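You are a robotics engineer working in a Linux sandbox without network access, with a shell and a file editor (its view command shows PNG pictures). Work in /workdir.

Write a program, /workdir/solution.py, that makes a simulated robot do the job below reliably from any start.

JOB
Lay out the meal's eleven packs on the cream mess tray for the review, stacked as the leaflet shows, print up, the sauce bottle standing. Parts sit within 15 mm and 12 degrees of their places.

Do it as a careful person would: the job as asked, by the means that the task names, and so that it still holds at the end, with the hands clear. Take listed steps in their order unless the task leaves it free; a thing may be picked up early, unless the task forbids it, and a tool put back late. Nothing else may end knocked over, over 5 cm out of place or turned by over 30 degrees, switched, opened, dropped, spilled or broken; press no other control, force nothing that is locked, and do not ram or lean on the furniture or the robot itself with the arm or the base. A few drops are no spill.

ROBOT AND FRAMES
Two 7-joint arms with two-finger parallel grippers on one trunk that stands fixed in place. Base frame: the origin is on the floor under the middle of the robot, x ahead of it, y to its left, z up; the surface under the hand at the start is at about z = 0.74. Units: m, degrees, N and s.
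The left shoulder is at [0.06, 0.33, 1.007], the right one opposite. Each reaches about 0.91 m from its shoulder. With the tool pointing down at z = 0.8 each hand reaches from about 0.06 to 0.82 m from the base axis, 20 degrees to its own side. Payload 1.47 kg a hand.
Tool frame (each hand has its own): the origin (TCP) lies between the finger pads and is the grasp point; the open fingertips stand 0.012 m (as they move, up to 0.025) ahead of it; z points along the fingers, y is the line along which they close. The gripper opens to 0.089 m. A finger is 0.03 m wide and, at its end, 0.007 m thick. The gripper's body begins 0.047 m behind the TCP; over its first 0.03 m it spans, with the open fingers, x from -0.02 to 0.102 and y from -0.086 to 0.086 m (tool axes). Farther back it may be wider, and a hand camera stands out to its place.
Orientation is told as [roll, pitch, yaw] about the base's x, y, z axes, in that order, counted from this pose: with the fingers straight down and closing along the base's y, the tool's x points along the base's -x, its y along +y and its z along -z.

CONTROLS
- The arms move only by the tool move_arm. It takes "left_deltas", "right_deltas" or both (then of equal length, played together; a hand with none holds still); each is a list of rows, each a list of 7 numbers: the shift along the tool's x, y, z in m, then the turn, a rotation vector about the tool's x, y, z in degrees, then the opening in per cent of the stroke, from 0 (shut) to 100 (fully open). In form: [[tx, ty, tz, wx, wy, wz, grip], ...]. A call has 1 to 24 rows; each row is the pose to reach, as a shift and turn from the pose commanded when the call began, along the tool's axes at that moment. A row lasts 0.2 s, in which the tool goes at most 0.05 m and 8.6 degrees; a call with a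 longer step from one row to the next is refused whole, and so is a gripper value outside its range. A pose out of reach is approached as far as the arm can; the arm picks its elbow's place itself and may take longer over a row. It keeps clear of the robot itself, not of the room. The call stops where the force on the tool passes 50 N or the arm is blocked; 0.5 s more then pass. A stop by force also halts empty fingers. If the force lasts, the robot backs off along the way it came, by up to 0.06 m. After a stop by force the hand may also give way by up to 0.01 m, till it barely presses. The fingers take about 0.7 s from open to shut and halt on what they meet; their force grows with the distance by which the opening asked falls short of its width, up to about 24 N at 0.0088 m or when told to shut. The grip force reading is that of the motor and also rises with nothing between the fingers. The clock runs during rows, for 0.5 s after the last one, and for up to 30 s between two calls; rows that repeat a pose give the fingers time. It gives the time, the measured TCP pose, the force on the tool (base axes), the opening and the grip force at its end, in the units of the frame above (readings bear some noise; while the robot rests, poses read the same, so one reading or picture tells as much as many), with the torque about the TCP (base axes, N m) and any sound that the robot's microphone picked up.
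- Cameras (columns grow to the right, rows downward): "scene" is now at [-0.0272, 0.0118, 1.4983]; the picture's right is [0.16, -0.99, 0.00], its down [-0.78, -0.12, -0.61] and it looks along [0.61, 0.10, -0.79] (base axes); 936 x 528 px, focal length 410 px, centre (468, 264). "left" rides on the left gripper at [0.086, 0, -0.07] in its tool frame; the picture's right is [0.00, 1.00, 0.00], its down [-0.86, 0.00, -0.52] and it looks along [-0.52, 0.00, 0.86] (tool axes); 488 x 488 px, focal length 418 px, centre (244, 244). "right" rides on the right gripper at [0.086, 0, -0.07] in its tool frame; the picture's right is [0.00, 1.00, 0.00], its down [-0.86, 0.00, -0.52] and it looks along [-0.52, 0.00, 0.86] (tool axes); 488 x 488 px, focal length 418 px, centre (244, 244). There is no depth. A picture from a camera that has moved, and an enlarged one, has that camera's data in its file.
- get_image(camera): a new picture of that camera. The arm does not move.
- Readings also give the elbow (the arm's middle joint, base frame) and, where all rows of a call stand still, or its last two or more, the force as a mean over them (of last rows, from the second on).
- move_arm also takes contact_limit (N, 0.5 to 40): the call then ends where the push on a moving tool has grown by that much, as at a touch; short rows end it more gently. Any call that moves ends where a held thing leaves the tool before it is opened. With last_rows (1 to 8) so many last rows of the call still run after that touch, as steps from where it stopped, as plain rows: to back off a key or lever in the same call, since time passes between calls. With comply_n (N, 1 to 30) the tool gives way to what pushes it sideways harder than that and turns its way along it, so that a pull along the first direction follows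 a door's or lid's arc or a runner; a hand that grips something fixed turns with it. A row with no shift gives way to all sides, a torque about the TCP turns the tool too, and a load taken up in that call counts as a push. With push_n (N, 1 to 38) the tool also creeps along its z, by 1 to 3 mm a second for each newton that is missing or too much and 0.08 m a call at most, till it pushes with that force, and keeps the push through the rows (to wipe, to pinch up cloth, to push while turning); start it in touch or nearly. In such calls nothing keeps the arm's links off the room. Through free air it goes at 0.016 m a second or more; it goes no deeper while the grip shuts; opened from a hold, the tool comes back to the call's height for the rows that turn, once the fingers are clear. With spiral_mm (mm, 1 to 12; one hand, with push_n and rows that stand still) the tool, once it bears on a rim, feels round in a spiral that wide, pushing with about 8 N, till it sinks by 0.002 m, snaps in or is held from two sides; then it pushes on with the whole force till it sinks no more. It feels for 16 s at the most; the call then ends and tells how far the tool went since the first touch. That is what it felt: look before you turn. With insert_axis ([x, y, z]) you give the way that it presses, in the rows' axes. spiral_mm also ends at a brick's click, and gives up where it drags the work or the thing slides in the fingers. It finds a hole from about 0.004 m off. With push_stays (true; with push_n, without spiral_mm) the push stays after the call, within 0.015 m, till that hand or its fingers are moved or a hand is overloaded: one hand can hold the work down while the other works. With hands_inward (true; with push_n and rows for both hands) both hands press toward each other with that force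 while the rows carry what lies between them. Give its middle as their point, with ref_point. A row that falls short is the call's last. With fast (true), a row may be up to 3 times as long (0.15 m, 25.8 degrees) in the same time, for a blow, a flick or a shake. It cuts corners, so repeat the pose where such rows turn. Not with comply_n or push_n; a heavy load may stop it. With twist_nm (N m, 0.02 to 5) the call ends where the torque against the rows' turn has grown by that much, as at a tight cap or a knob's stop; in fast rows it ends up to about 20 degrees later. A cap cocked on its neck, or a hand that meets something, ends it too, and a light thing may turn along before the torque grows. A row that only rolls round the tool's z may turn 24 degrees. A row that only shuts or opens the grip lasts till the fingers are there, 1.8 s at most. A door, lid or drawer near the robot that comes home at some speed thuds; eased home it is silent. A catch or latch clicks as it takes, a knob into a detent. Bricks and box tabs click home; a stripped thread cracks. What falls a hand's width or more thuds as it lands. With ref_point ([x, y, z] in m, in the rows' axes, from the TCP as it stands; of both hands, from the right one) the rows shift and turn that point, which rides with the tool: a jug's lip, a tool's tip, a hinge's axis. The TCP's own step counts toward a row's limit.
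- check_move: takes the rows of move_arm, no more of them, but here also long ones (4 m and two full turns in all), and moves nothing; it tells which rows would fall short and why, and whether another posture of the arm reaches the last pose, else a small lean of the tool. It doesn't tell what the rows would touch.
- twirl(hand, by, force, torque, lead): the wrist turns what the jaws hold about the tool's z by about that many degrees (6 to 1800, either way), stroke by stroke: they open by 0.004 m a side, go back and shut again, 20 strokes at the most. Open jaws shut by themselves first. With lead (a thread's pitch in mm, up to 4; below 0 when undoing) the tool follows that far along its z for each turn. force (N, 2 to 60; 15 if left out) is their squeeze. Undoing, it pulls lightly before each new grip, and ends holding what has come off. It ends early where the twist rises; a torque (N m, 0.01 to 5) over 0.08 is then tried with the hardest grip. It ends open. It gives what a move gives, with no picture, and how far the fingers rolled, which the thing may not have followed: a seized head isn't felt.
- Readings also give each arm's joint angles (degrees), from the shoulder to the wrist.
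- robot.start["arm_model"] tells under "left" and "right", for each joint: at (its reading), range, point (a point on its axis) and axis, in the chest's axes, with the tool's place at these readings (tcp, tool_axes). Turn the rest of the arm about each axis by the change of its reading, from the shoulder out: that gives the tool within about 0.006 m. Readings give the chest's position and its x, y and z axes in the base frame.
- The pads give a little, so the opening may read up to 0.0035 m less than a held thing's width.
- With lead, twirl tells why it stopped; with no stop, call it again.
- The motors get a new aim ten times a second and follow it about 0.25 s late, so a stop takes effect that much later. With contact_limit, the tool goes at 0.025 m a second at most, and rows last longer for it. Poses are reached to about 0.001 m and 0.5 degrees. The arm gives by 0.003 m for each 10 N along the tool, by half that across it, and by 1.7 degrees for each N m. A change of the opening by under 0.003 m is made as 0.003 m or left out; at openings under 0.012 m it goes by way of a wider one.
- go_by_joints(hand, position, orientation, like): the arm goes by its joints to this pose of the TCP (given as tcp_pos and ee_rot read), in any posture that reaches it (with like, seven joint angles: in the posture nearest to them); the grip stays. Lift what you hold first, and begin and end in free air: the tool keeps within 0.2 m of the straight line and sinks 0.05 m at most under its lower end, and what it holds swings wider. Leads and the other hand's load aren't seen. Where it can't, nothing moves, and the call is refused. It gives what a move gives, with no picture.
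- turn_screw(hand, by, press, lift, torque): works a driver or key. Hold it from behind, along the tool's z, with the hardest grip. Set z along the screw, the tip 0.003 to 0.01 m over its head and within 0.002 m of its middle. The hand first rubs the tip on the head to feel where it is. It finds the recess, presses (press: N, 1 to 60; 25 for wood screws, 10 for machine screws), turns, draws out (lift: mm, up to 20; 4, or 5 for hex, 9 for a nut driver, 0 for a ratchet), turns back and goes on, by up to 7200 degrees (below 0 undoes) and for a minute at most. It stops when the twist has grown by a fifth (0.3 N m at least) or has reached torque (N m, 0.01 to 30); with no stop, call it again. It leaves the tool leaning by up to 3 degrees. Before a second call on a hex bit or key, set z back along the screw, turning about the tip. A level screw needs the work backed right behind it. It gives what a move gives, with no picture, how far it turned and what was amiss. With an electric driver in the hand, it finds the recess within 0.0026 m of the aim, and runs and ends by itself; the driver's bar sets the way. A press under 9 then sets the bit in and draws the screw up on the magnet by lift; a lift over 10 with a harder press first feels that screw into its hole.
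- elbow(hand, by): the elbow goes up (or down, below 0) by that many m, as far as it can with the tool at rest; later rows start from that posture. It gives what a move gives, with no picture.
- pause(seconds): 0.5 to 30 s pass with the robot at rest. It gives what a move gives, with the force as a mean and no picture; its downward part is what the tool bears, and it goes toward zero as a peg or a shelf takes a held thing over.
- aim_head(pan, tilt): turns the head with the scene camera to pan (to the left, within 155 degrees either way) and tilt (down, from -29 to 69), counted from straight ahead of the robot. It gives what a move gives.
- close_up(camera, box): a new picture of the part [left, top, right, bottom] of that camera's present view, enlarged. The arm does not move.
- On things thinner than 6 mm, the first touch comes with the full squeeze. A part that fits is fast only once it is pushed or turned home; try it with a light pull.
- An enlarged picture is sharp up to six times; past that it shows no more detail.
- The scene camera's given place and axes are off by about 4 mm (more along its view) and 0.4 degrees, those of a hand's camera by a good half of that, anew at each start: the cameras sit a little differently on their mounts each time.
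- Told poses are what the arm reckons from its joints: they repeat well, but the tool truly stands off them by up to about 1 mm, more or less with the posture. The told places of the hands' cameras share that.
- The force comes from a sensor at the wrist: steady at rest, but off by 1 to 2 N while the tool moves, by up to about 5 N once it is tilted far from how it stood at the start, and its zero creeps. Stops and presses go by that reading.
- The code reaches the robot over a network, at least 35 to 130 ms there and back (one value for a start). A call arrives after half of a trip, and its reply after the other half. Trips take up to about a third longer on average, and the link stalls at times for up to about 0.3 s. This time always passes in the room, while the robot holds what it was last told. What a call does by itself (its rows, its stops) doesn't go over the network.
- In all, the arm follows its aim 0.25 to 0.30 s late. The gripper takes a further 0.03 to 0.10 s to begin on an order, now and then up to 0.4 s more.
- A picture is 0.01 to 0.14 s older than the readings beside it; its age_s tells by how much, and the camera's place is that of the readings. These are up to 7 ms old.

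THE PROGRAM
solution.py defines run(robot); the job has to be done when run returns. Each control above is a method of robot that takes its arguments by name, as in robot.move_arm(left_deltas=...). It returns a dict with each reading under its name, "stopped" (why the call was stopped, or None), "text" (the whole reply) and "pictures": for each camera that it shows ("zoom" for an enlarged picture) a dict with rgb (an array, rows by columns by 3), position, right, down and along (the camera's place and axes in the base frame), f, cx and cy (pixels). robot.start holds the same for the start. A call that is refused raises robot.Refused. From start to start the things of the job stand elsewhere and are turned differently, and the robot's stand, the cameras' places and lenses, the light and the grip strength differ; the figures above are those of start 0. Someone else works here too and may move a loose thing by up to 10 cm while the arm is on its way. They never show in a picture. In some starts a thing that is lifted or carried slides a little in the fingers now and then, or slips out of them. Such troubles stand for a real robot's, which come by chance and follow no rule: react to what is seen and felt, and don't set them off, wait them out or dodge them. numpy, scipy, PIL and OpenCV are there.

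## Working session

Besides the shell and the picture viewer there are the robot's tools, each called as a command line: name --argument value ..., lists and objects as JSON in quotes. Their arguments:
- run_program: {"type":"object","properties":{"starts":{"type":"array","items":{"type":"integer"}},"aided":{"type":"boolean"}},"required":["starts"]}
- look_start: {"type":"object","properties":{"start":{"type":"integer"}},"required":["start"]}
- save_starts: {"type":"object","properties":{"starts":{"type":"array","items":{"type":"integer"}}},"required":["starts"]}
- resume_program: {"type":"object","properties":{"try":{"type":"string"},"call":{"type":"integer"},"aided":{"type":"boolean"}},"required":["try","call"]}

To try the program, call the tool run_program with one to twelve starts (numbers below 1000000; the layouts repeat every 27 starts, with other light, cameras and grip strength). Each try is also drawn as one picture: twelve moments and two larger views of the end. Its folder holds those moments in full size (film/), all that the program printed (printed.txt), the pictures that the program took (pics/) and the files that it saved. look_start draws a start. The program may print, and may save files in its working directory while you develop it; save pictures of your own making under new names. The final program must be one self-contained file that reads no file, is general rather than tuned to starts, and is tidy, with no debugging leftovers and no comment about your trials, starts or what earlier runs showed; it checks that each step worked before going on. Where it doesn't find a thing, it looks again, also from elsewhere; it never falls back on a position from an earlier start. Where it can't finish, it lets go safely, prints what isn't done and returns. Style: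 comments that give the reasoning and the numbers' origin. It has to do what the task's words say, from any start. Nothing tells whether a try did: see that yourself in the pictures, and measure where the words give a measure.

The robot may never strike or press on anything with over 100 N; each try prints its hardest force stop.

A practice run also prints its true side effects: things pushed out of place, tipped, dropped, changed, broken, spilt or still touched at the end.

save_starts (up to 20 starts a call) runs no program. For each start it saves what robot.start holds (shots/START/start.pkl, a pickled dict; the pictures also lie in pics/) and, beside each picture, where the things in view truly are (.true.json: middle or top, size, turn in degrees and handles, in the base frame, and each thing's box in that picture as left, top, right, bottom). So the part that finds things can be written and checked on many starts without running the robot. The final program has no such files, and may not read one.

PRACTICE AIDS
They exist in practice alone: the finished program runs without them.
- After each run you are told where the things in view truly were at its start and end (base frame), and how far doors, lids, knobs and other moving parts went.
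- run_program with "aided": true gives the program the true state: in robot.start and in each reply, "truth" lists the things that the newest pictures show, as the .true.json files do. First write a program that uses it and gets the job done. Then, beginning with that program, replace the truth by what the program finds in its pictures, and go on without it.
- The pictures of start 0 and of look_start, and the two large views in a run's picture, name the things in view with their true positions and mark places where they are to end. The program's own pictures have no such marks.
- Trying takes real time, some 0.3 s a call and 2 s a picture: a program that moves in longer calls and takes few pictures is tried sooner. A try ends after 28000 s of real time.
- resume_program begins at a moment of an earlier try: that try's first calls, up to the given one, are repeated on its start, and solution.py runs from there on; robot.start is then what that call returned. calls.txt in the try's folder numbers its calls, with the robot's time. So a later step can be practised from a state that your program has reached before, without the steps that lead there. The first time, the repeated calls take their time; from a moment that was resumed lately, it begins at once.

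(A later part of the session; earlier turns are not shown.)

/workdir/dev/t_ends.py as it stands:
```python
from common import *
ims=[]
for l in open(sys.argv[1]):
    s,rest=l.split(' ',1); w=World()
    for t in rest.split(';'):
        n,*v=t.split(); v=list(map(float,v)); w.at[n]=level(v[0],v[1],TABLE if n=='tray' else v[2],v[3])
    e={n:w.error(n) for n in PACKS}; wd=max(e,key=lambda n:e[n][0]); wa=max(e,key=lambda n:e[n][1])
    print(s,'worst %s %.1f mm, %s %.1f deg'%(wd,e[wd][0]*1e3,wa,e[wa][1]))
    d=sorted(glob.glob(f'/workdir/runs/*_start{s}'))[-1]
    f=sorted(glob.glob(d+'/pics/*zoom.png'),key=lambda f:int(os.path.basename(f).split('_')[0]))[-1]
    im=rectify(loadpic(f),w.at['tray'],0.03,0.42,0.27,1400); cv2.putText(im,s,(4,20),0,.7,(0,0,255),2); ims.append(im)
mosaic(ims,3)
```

View /workdir/dev/v/m.png

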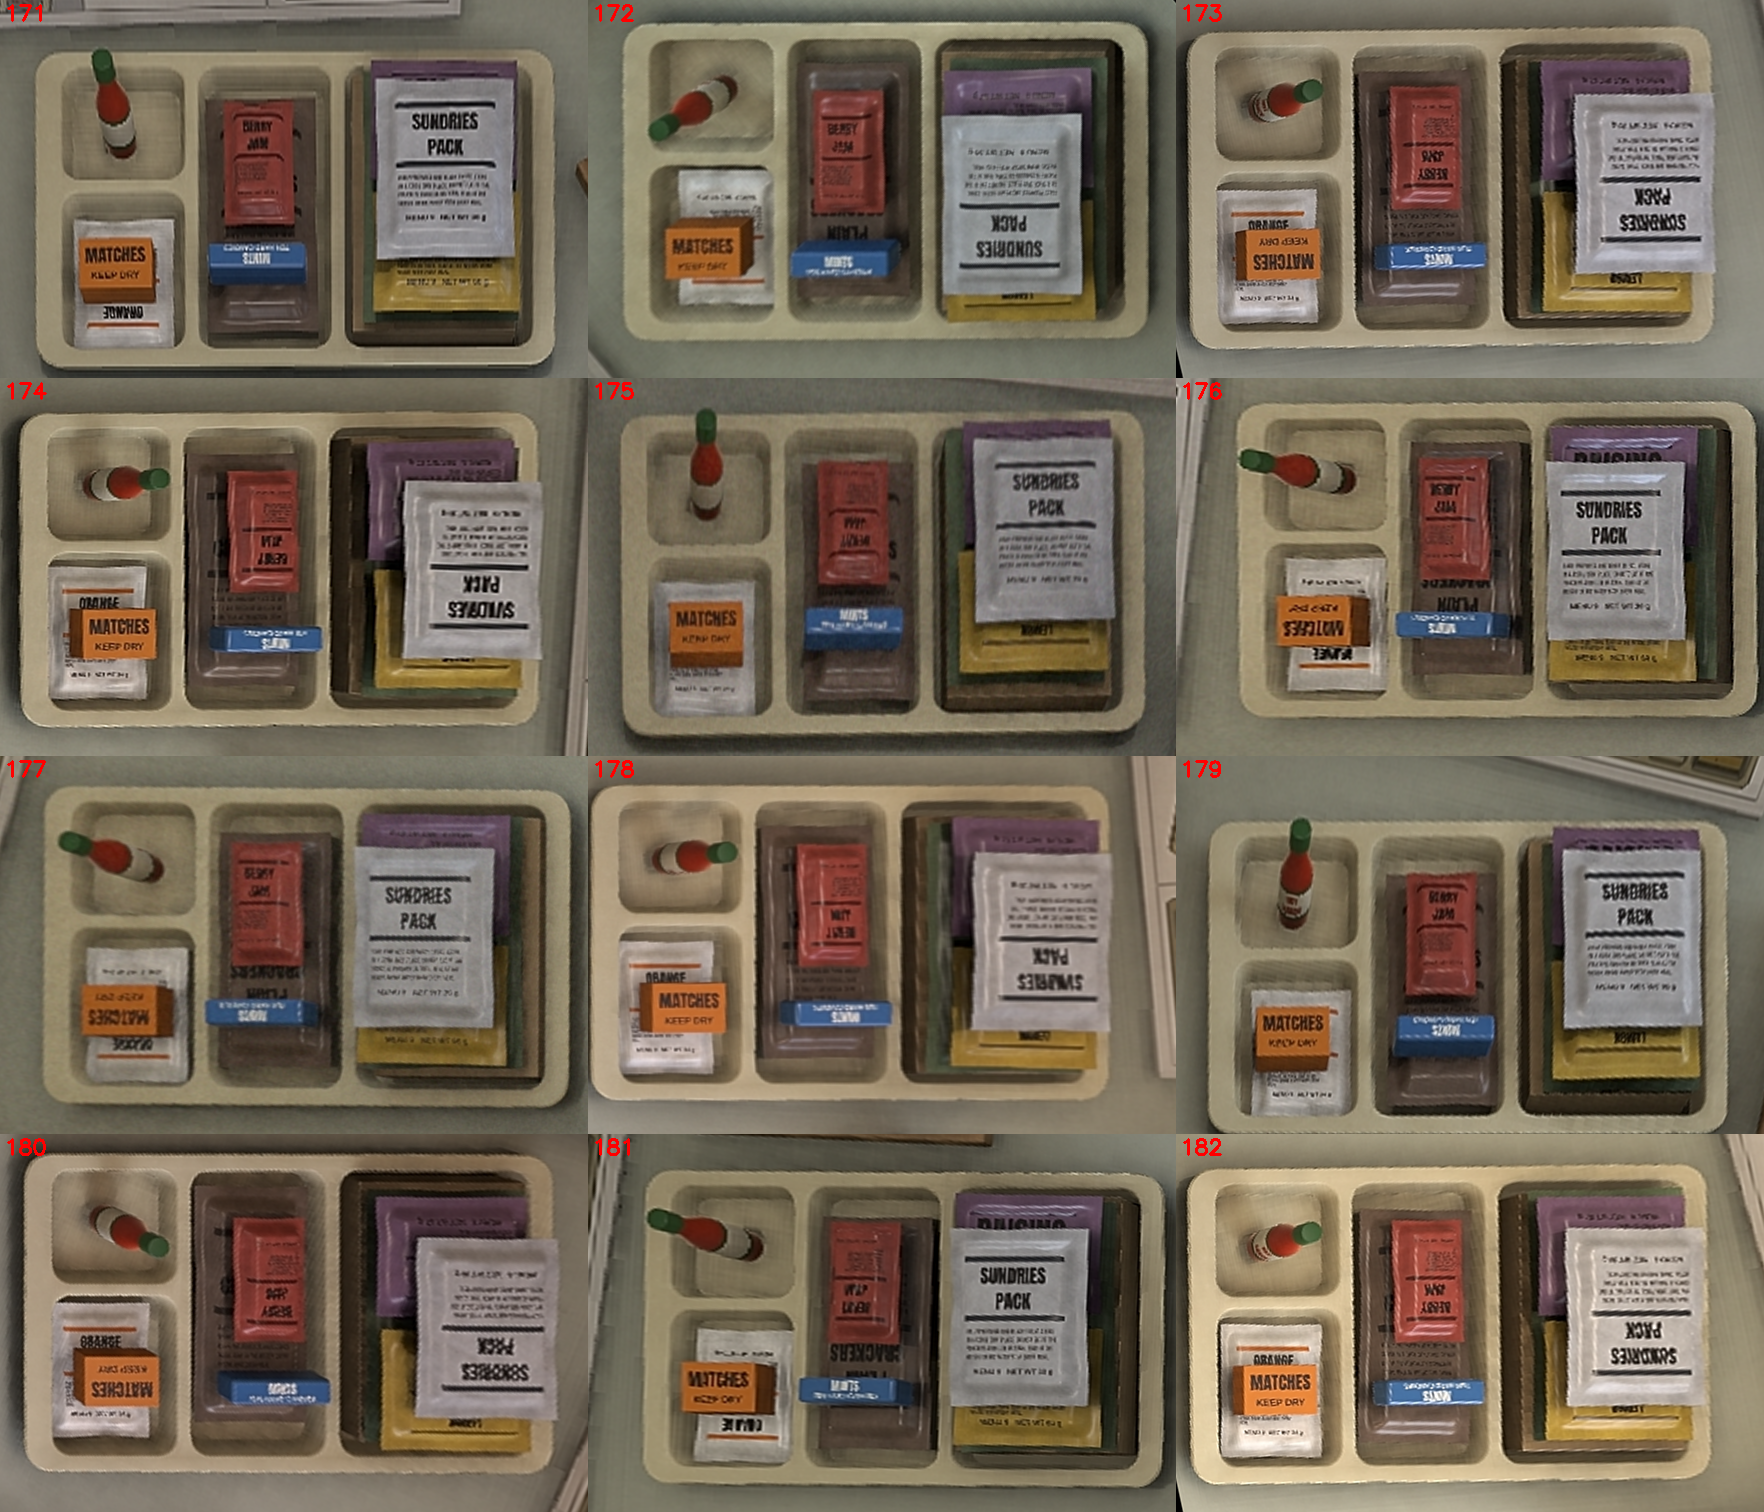

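View /workdir/dev/v/h.png

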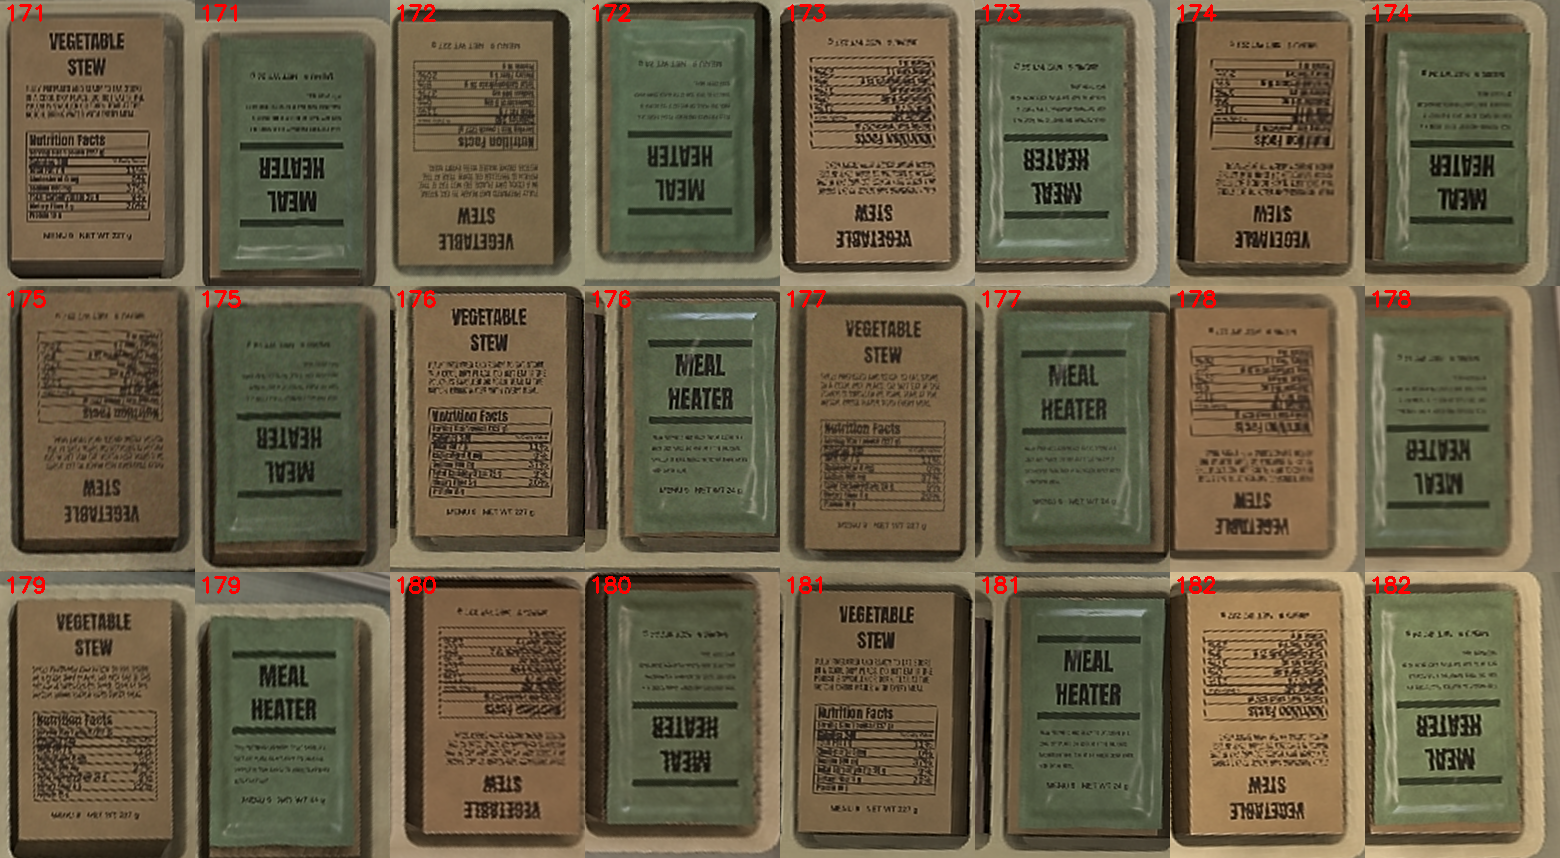

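run_program --starts '[183,184,185]'

```text
start 183: the program ran to its end; ended at 418 s after 251 calls; force stops 0; side effects: none; picture: runs/030_start183/film.png
truly, at the start (base frame, m): mess tray middle [0.623, -0.048, 0.749], turned -86.0 degrees; stew carton middle [0.548, -0.465, 0.809], turned -105.0 degrees; heater sleeve middle [0.559, -0.419, 0.806], turned -105.0 degrees; raisin pouch middle [0.639, -0.342, 0.802], turned -105.0 degrees; cake pouch middle [0.527, -0.314, 0.802], turned -105.0 degrees; sundries pack middle [0.571, -0.373, 0.798], turned -105.0 degrees; cracker pouch middle [0.635, 0.256, 0.791], turned -97.0 degrees; jam pouch middle [0.403, 0.271, 0.748], turned 139.0 degrees; mint roll middle [0.525, 0.44, 0.749], turned 152.0 degrees; orange drink sachet middle [0.629, 0.209, 0.787], turned -97.0 degrees; match box middle [0.814, 0.311, 0.748], turned 162.0 degrees; mini sauce bottle middle [0.787, 0.25, 0.772], turned -71.0 degrees; pouch rack middle [0.565, -0.396, 0.764], turned -104.0 degrees
truly, at the end (base frame, m): mess tray middle [0.623, -0.048, 0.749], turned -86.0 degrees; stew carton middle [0.631, -0.152, 0.753], turned -86.0 degrees; heater sleeve middle [0.63, -0.154, 0.768], turned -86.0 degrees; raisin pouch middle [0.676, -0.152, 0.779], turned -86.0 degrees; cake pouch middle [0.582, -0.158, 0.779], turned 92.0 degrees; sundries pack middle [0.627, -0.157, 0.792], turned -86.0 degrees; cracker pouch middle [0.624, -0.028, 0.751], turned -86.0 degrees; jam pouch middle [0.65, -0.021, 0.767], turned 94.0 degrees; mint roll middle [0.574, -0.028, 0.768], turned 94.0 degrees; orange drink sachet middle [0.572, 0.081, 0.747], turned -87.0 degrees; match box middle [0.571, 0.077, 0.759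], turned 94.0 degrees; mini sauce bottle middle [0.678, 0.084, 0.775], turned -97.0 degrees; pouch rack middle [0.565, -0.396, 0.764], turned -104.0 degrees
matches: it is no longer between the fingers
All eleven packs are seen in their places.

start 184: the program ran to its end; ended at 425 s after 241 calls; force stops 0; side effects: none; picture: runs/030_start184/film.png
truly, at the start (base frame, m): mess tray middle [0.548, 0.124, 0.749], turned -6.0 degrees; stew carton middle [0.533, -0.248, 0.809], turned -108.0 degrees; heater sleeve middle [0.547, -0.203, 0.806], turned -108.0 degrees; raisin pouch middle [0.631, -0.131, 0.802], turned -108.0 degrees; cake pouch middle [0.52, -0.096, 0.802], turned -108.0 degrees; sundries pack middle [0.561, -0.158, 0.798], turned -108.0 degrees; cracker pouch middle [0.592, 0.354, 0.791], turned -89.0 degrees; jam pouch middle [0.534, 0.463, 0.748], turned 67.0 degrees; mint roll middle [0.565, 0.604, 0.749], turned 91.0 degrees; orange drink sachet middle [0.593, 0.307, 0.787], turned -89.0 degrees; match box middle [0.661, 0.461, 0.748], turned -151.0 degrees; mini sauce bottle middle [0.728, 0.296, 0.772], turned 173.0 degrees; pouch rack middle [0.592, 0.33, 0.764], turned -89.0 degrees; pouch rack middle [0.554, -0.181, 0.764], turned -107.0 degrees; layout leaflet middle [0.868, 0.102, 0.873], turned -92.0 degrees
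truly, at the end (base frame, m): mess tray middle [0.548, 0.124, 0.749], turned -6.0 degrees; stew carton middle [0.649, 0.118, 0.753], turned 174.0 degrees; heater sleeve middle [0.649, 0.113, 0.768], turned 174.0 degrees; raisin pouch middle [0.655, 0.159, 0.779], turned 174.0 degrees; cake pouch middle [0.644, 0.067, 0.779], turned 174.0 degrees; sundries pack middle [0.649, 0.116, 0.792], turned 174.0 degrees; cracker pouch middle [0.53, 0.129, 0.751], turned -6.0 degrees; jam pouch middle [0.527, 0.154, 0.767], turned -6.0 degrees; mint roll middle [0.522, 0.078, 0.768], turned -6.0 degrees; orange drink sachet middle [0.418, 0.088, 0.747], turned 174.0 degrees; match box middle [0.417, 0.092, 0.759], turned 174.0 degrees; mini sauce bottle middle [0.429, 0.199, 0.775], turned -163.0 degrees
All eleven packs are seen in their places.

start 185: the program ran to its end; ended at 453 s after 277 calls; force stops 0; side effects: none; picture: runs/030_start185/film.png
truly, at the start (base frame, m): mess tray middle [0.619, 0.102, 0.749], turned 95.0 degrees; stew carton middle [0.613, -0.332, 0.809], turned -109.0 degrees; heater sleeve middle [0.628, -0.287, 0.806], turned -109.0 degrees; raisin pouch middle [0.713, -0.216, 0.802], turned -109.0 degrees; cake pouch middle [0.603, -0.18, 0.802], turned -109.0 degrees; sundries pack middle [0.643, -0.243, 0.798], turned -109.0 degrees; cracker pouch middle [0.636, 0.434, 0.791], turned -107.0 degrees; jam pouch middle [0.819, 0.554, 0.748], turned -75.0 degrees; mint roll middle [0.371, 0.286, 0.749], turned -139.0 degrees; orange drink sachet middle [0.622, 0.389, 0.787], turned -107.0 degrees; match box middle [0.506, 0.599, 0.748], turned 90.0 degrees; mini sauce bottle middle [0.781, 0.379, 0.772],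 turned -84.0 degrees; pouch rack middle [0.636, -0.265, 0.764], turned -108.0 degrees
truly, at the end (base frame, m): mess tray middle [0.619, 0.102, 0.749], turned 95.0 degrees; stew carton middle [0.612, 0.206, 0.753], turned -85.0 degrees; heater sleeve middle [0.61, 0.209, 0.768], turned -85.0 degrees; raisin pouch middle [0.564, 0.202, 0.779], turned -85.0 degrees; cake pouch middle [0.656, 0.212, 0.779], turned -85.0 degrees; sundries pack middle [0.607, 0.207, 0.792], turned -85.0 degrees; cracker pouch middle [0.62, 0.074, 0.751], turned -85.0 degrees; jam pouch middle [0.594, 0.076, 0.767], turned -86.0 degrees; mint roll middle [0.672, 0.082, 0.768], turned 95.0 degrees; orange drink sachet middle [0.672, -0.024, 0.747], turned -85.0 degrees; match box middle [0.677, -0.02, 0.759], turned -85.0 degrees; mini sauce bottle middle [0.566, -0.03, 0.775], turned -109.0 degrees; pouch rack middle [0.629, 0.412, 0.764], turned -107.0 degrees
matches: stopped (left hand): the held thing left the tool; the commanded pose is now the measured one
All eleven packs are seen in their places.
```

```bash
cat > /tmp/ends3.txt <<'EOF'
183 tray .623 -.048 .749 -86;stew .631 -.152 .753 -86;heater .63 -.154 .768 -86;raisins .676 -.152 .779 -86;cake .582 -.158 .779 92;sundries .627 -.157 .792 -86;cracker .624 -.028 .751 -86;jam .65 -.021 .767 94;mints .574 -.028 .768 94;sachet .572 .081 .747 -87;matches .571 .077 .759 94;bottle .678 .084 .775 -97
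184 tray .548 .124 .749 -6;stew .649 .118 .753 174;heater .649 .113 .768 174;raisins .655 .159 .779 174;cake .644 .067 .779 174;sundries .649 .116 .792 174;cracker .53 .129 .751 -6;jam .527 .154 .767 -6;mints .522 .078 .768 -6;sachet .418 .088 .747 174;matches .417 .092 .759 174;bottle .429 .199 .775 -163
185 tray .619 .102 .749 95;stew .612 .206 .753 -85;heater .61 .209 .768 -85;raisins .564 .202 .779 -85;cake .656 .212 .779 -85;sundries .607 .207 .792 -85;cracker .62 .074 .751 -85;jam .594 .076 .767 -86;mints .672 .082 .768 95;sachet .672 -.024 .747 -85;matches .677 -.02 .759 -85;bottle .566 -.03 .775 -109
EOF
cd /workdir/dev; OMP_NUM_THREADS=1 python3 t_ends.py /tmp/ends3.txt; OMP_NUM_THREADS=1 python3 t_hidden.py /tmp/ends3.txt; ls -la v/m.png v/h.png; wc -l /workdir/solution.py; ls -la /workdir/solution.py
```

```text
183 worst sachet 7.2 mm, cake 2.0 deg
184 worst stew 6.5 mm, cracker 0.0 deg
185 worst cracker 5.8 mm, jam 1.0 deg
-rw-r--r-- 1 agent agent  573894 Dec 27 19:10 v/h.png
-rw-r--r-- 1 agent agent 1005995 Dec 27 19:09 v/m.png
1547 /workdir/solution.py
-rw-r--r-- 1 agent agent 81424 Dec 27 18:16 /workdir/solution.py
```

View /workdir/dev/v/m.png

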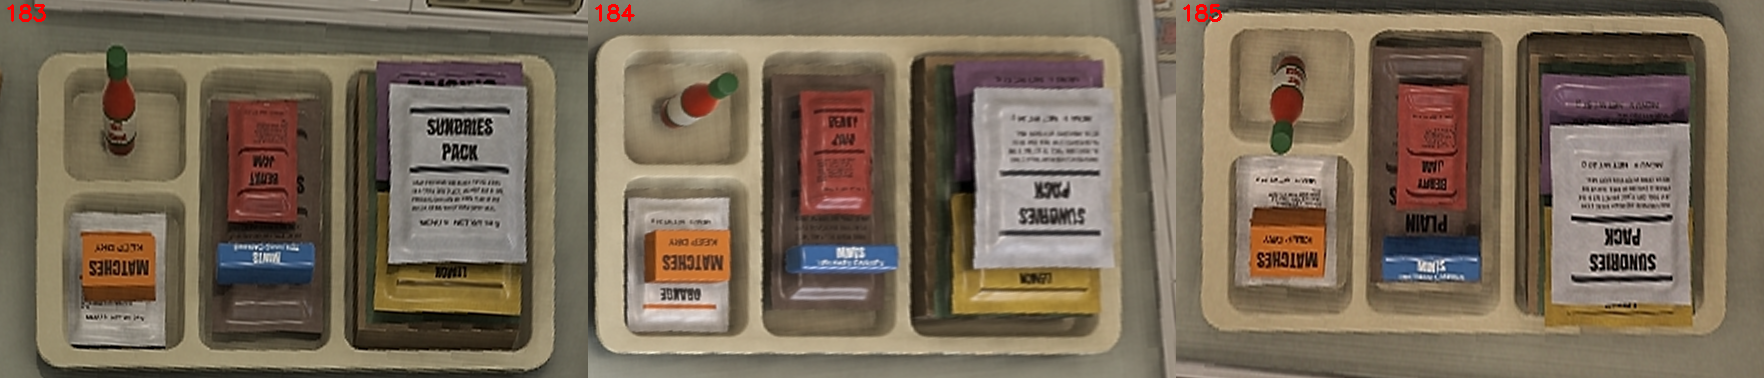

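View /workdir/dev/v/h.png

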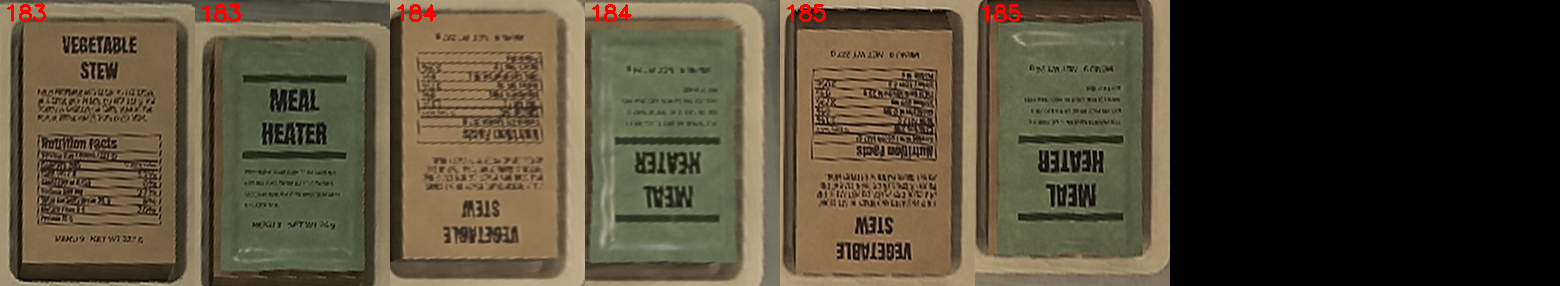

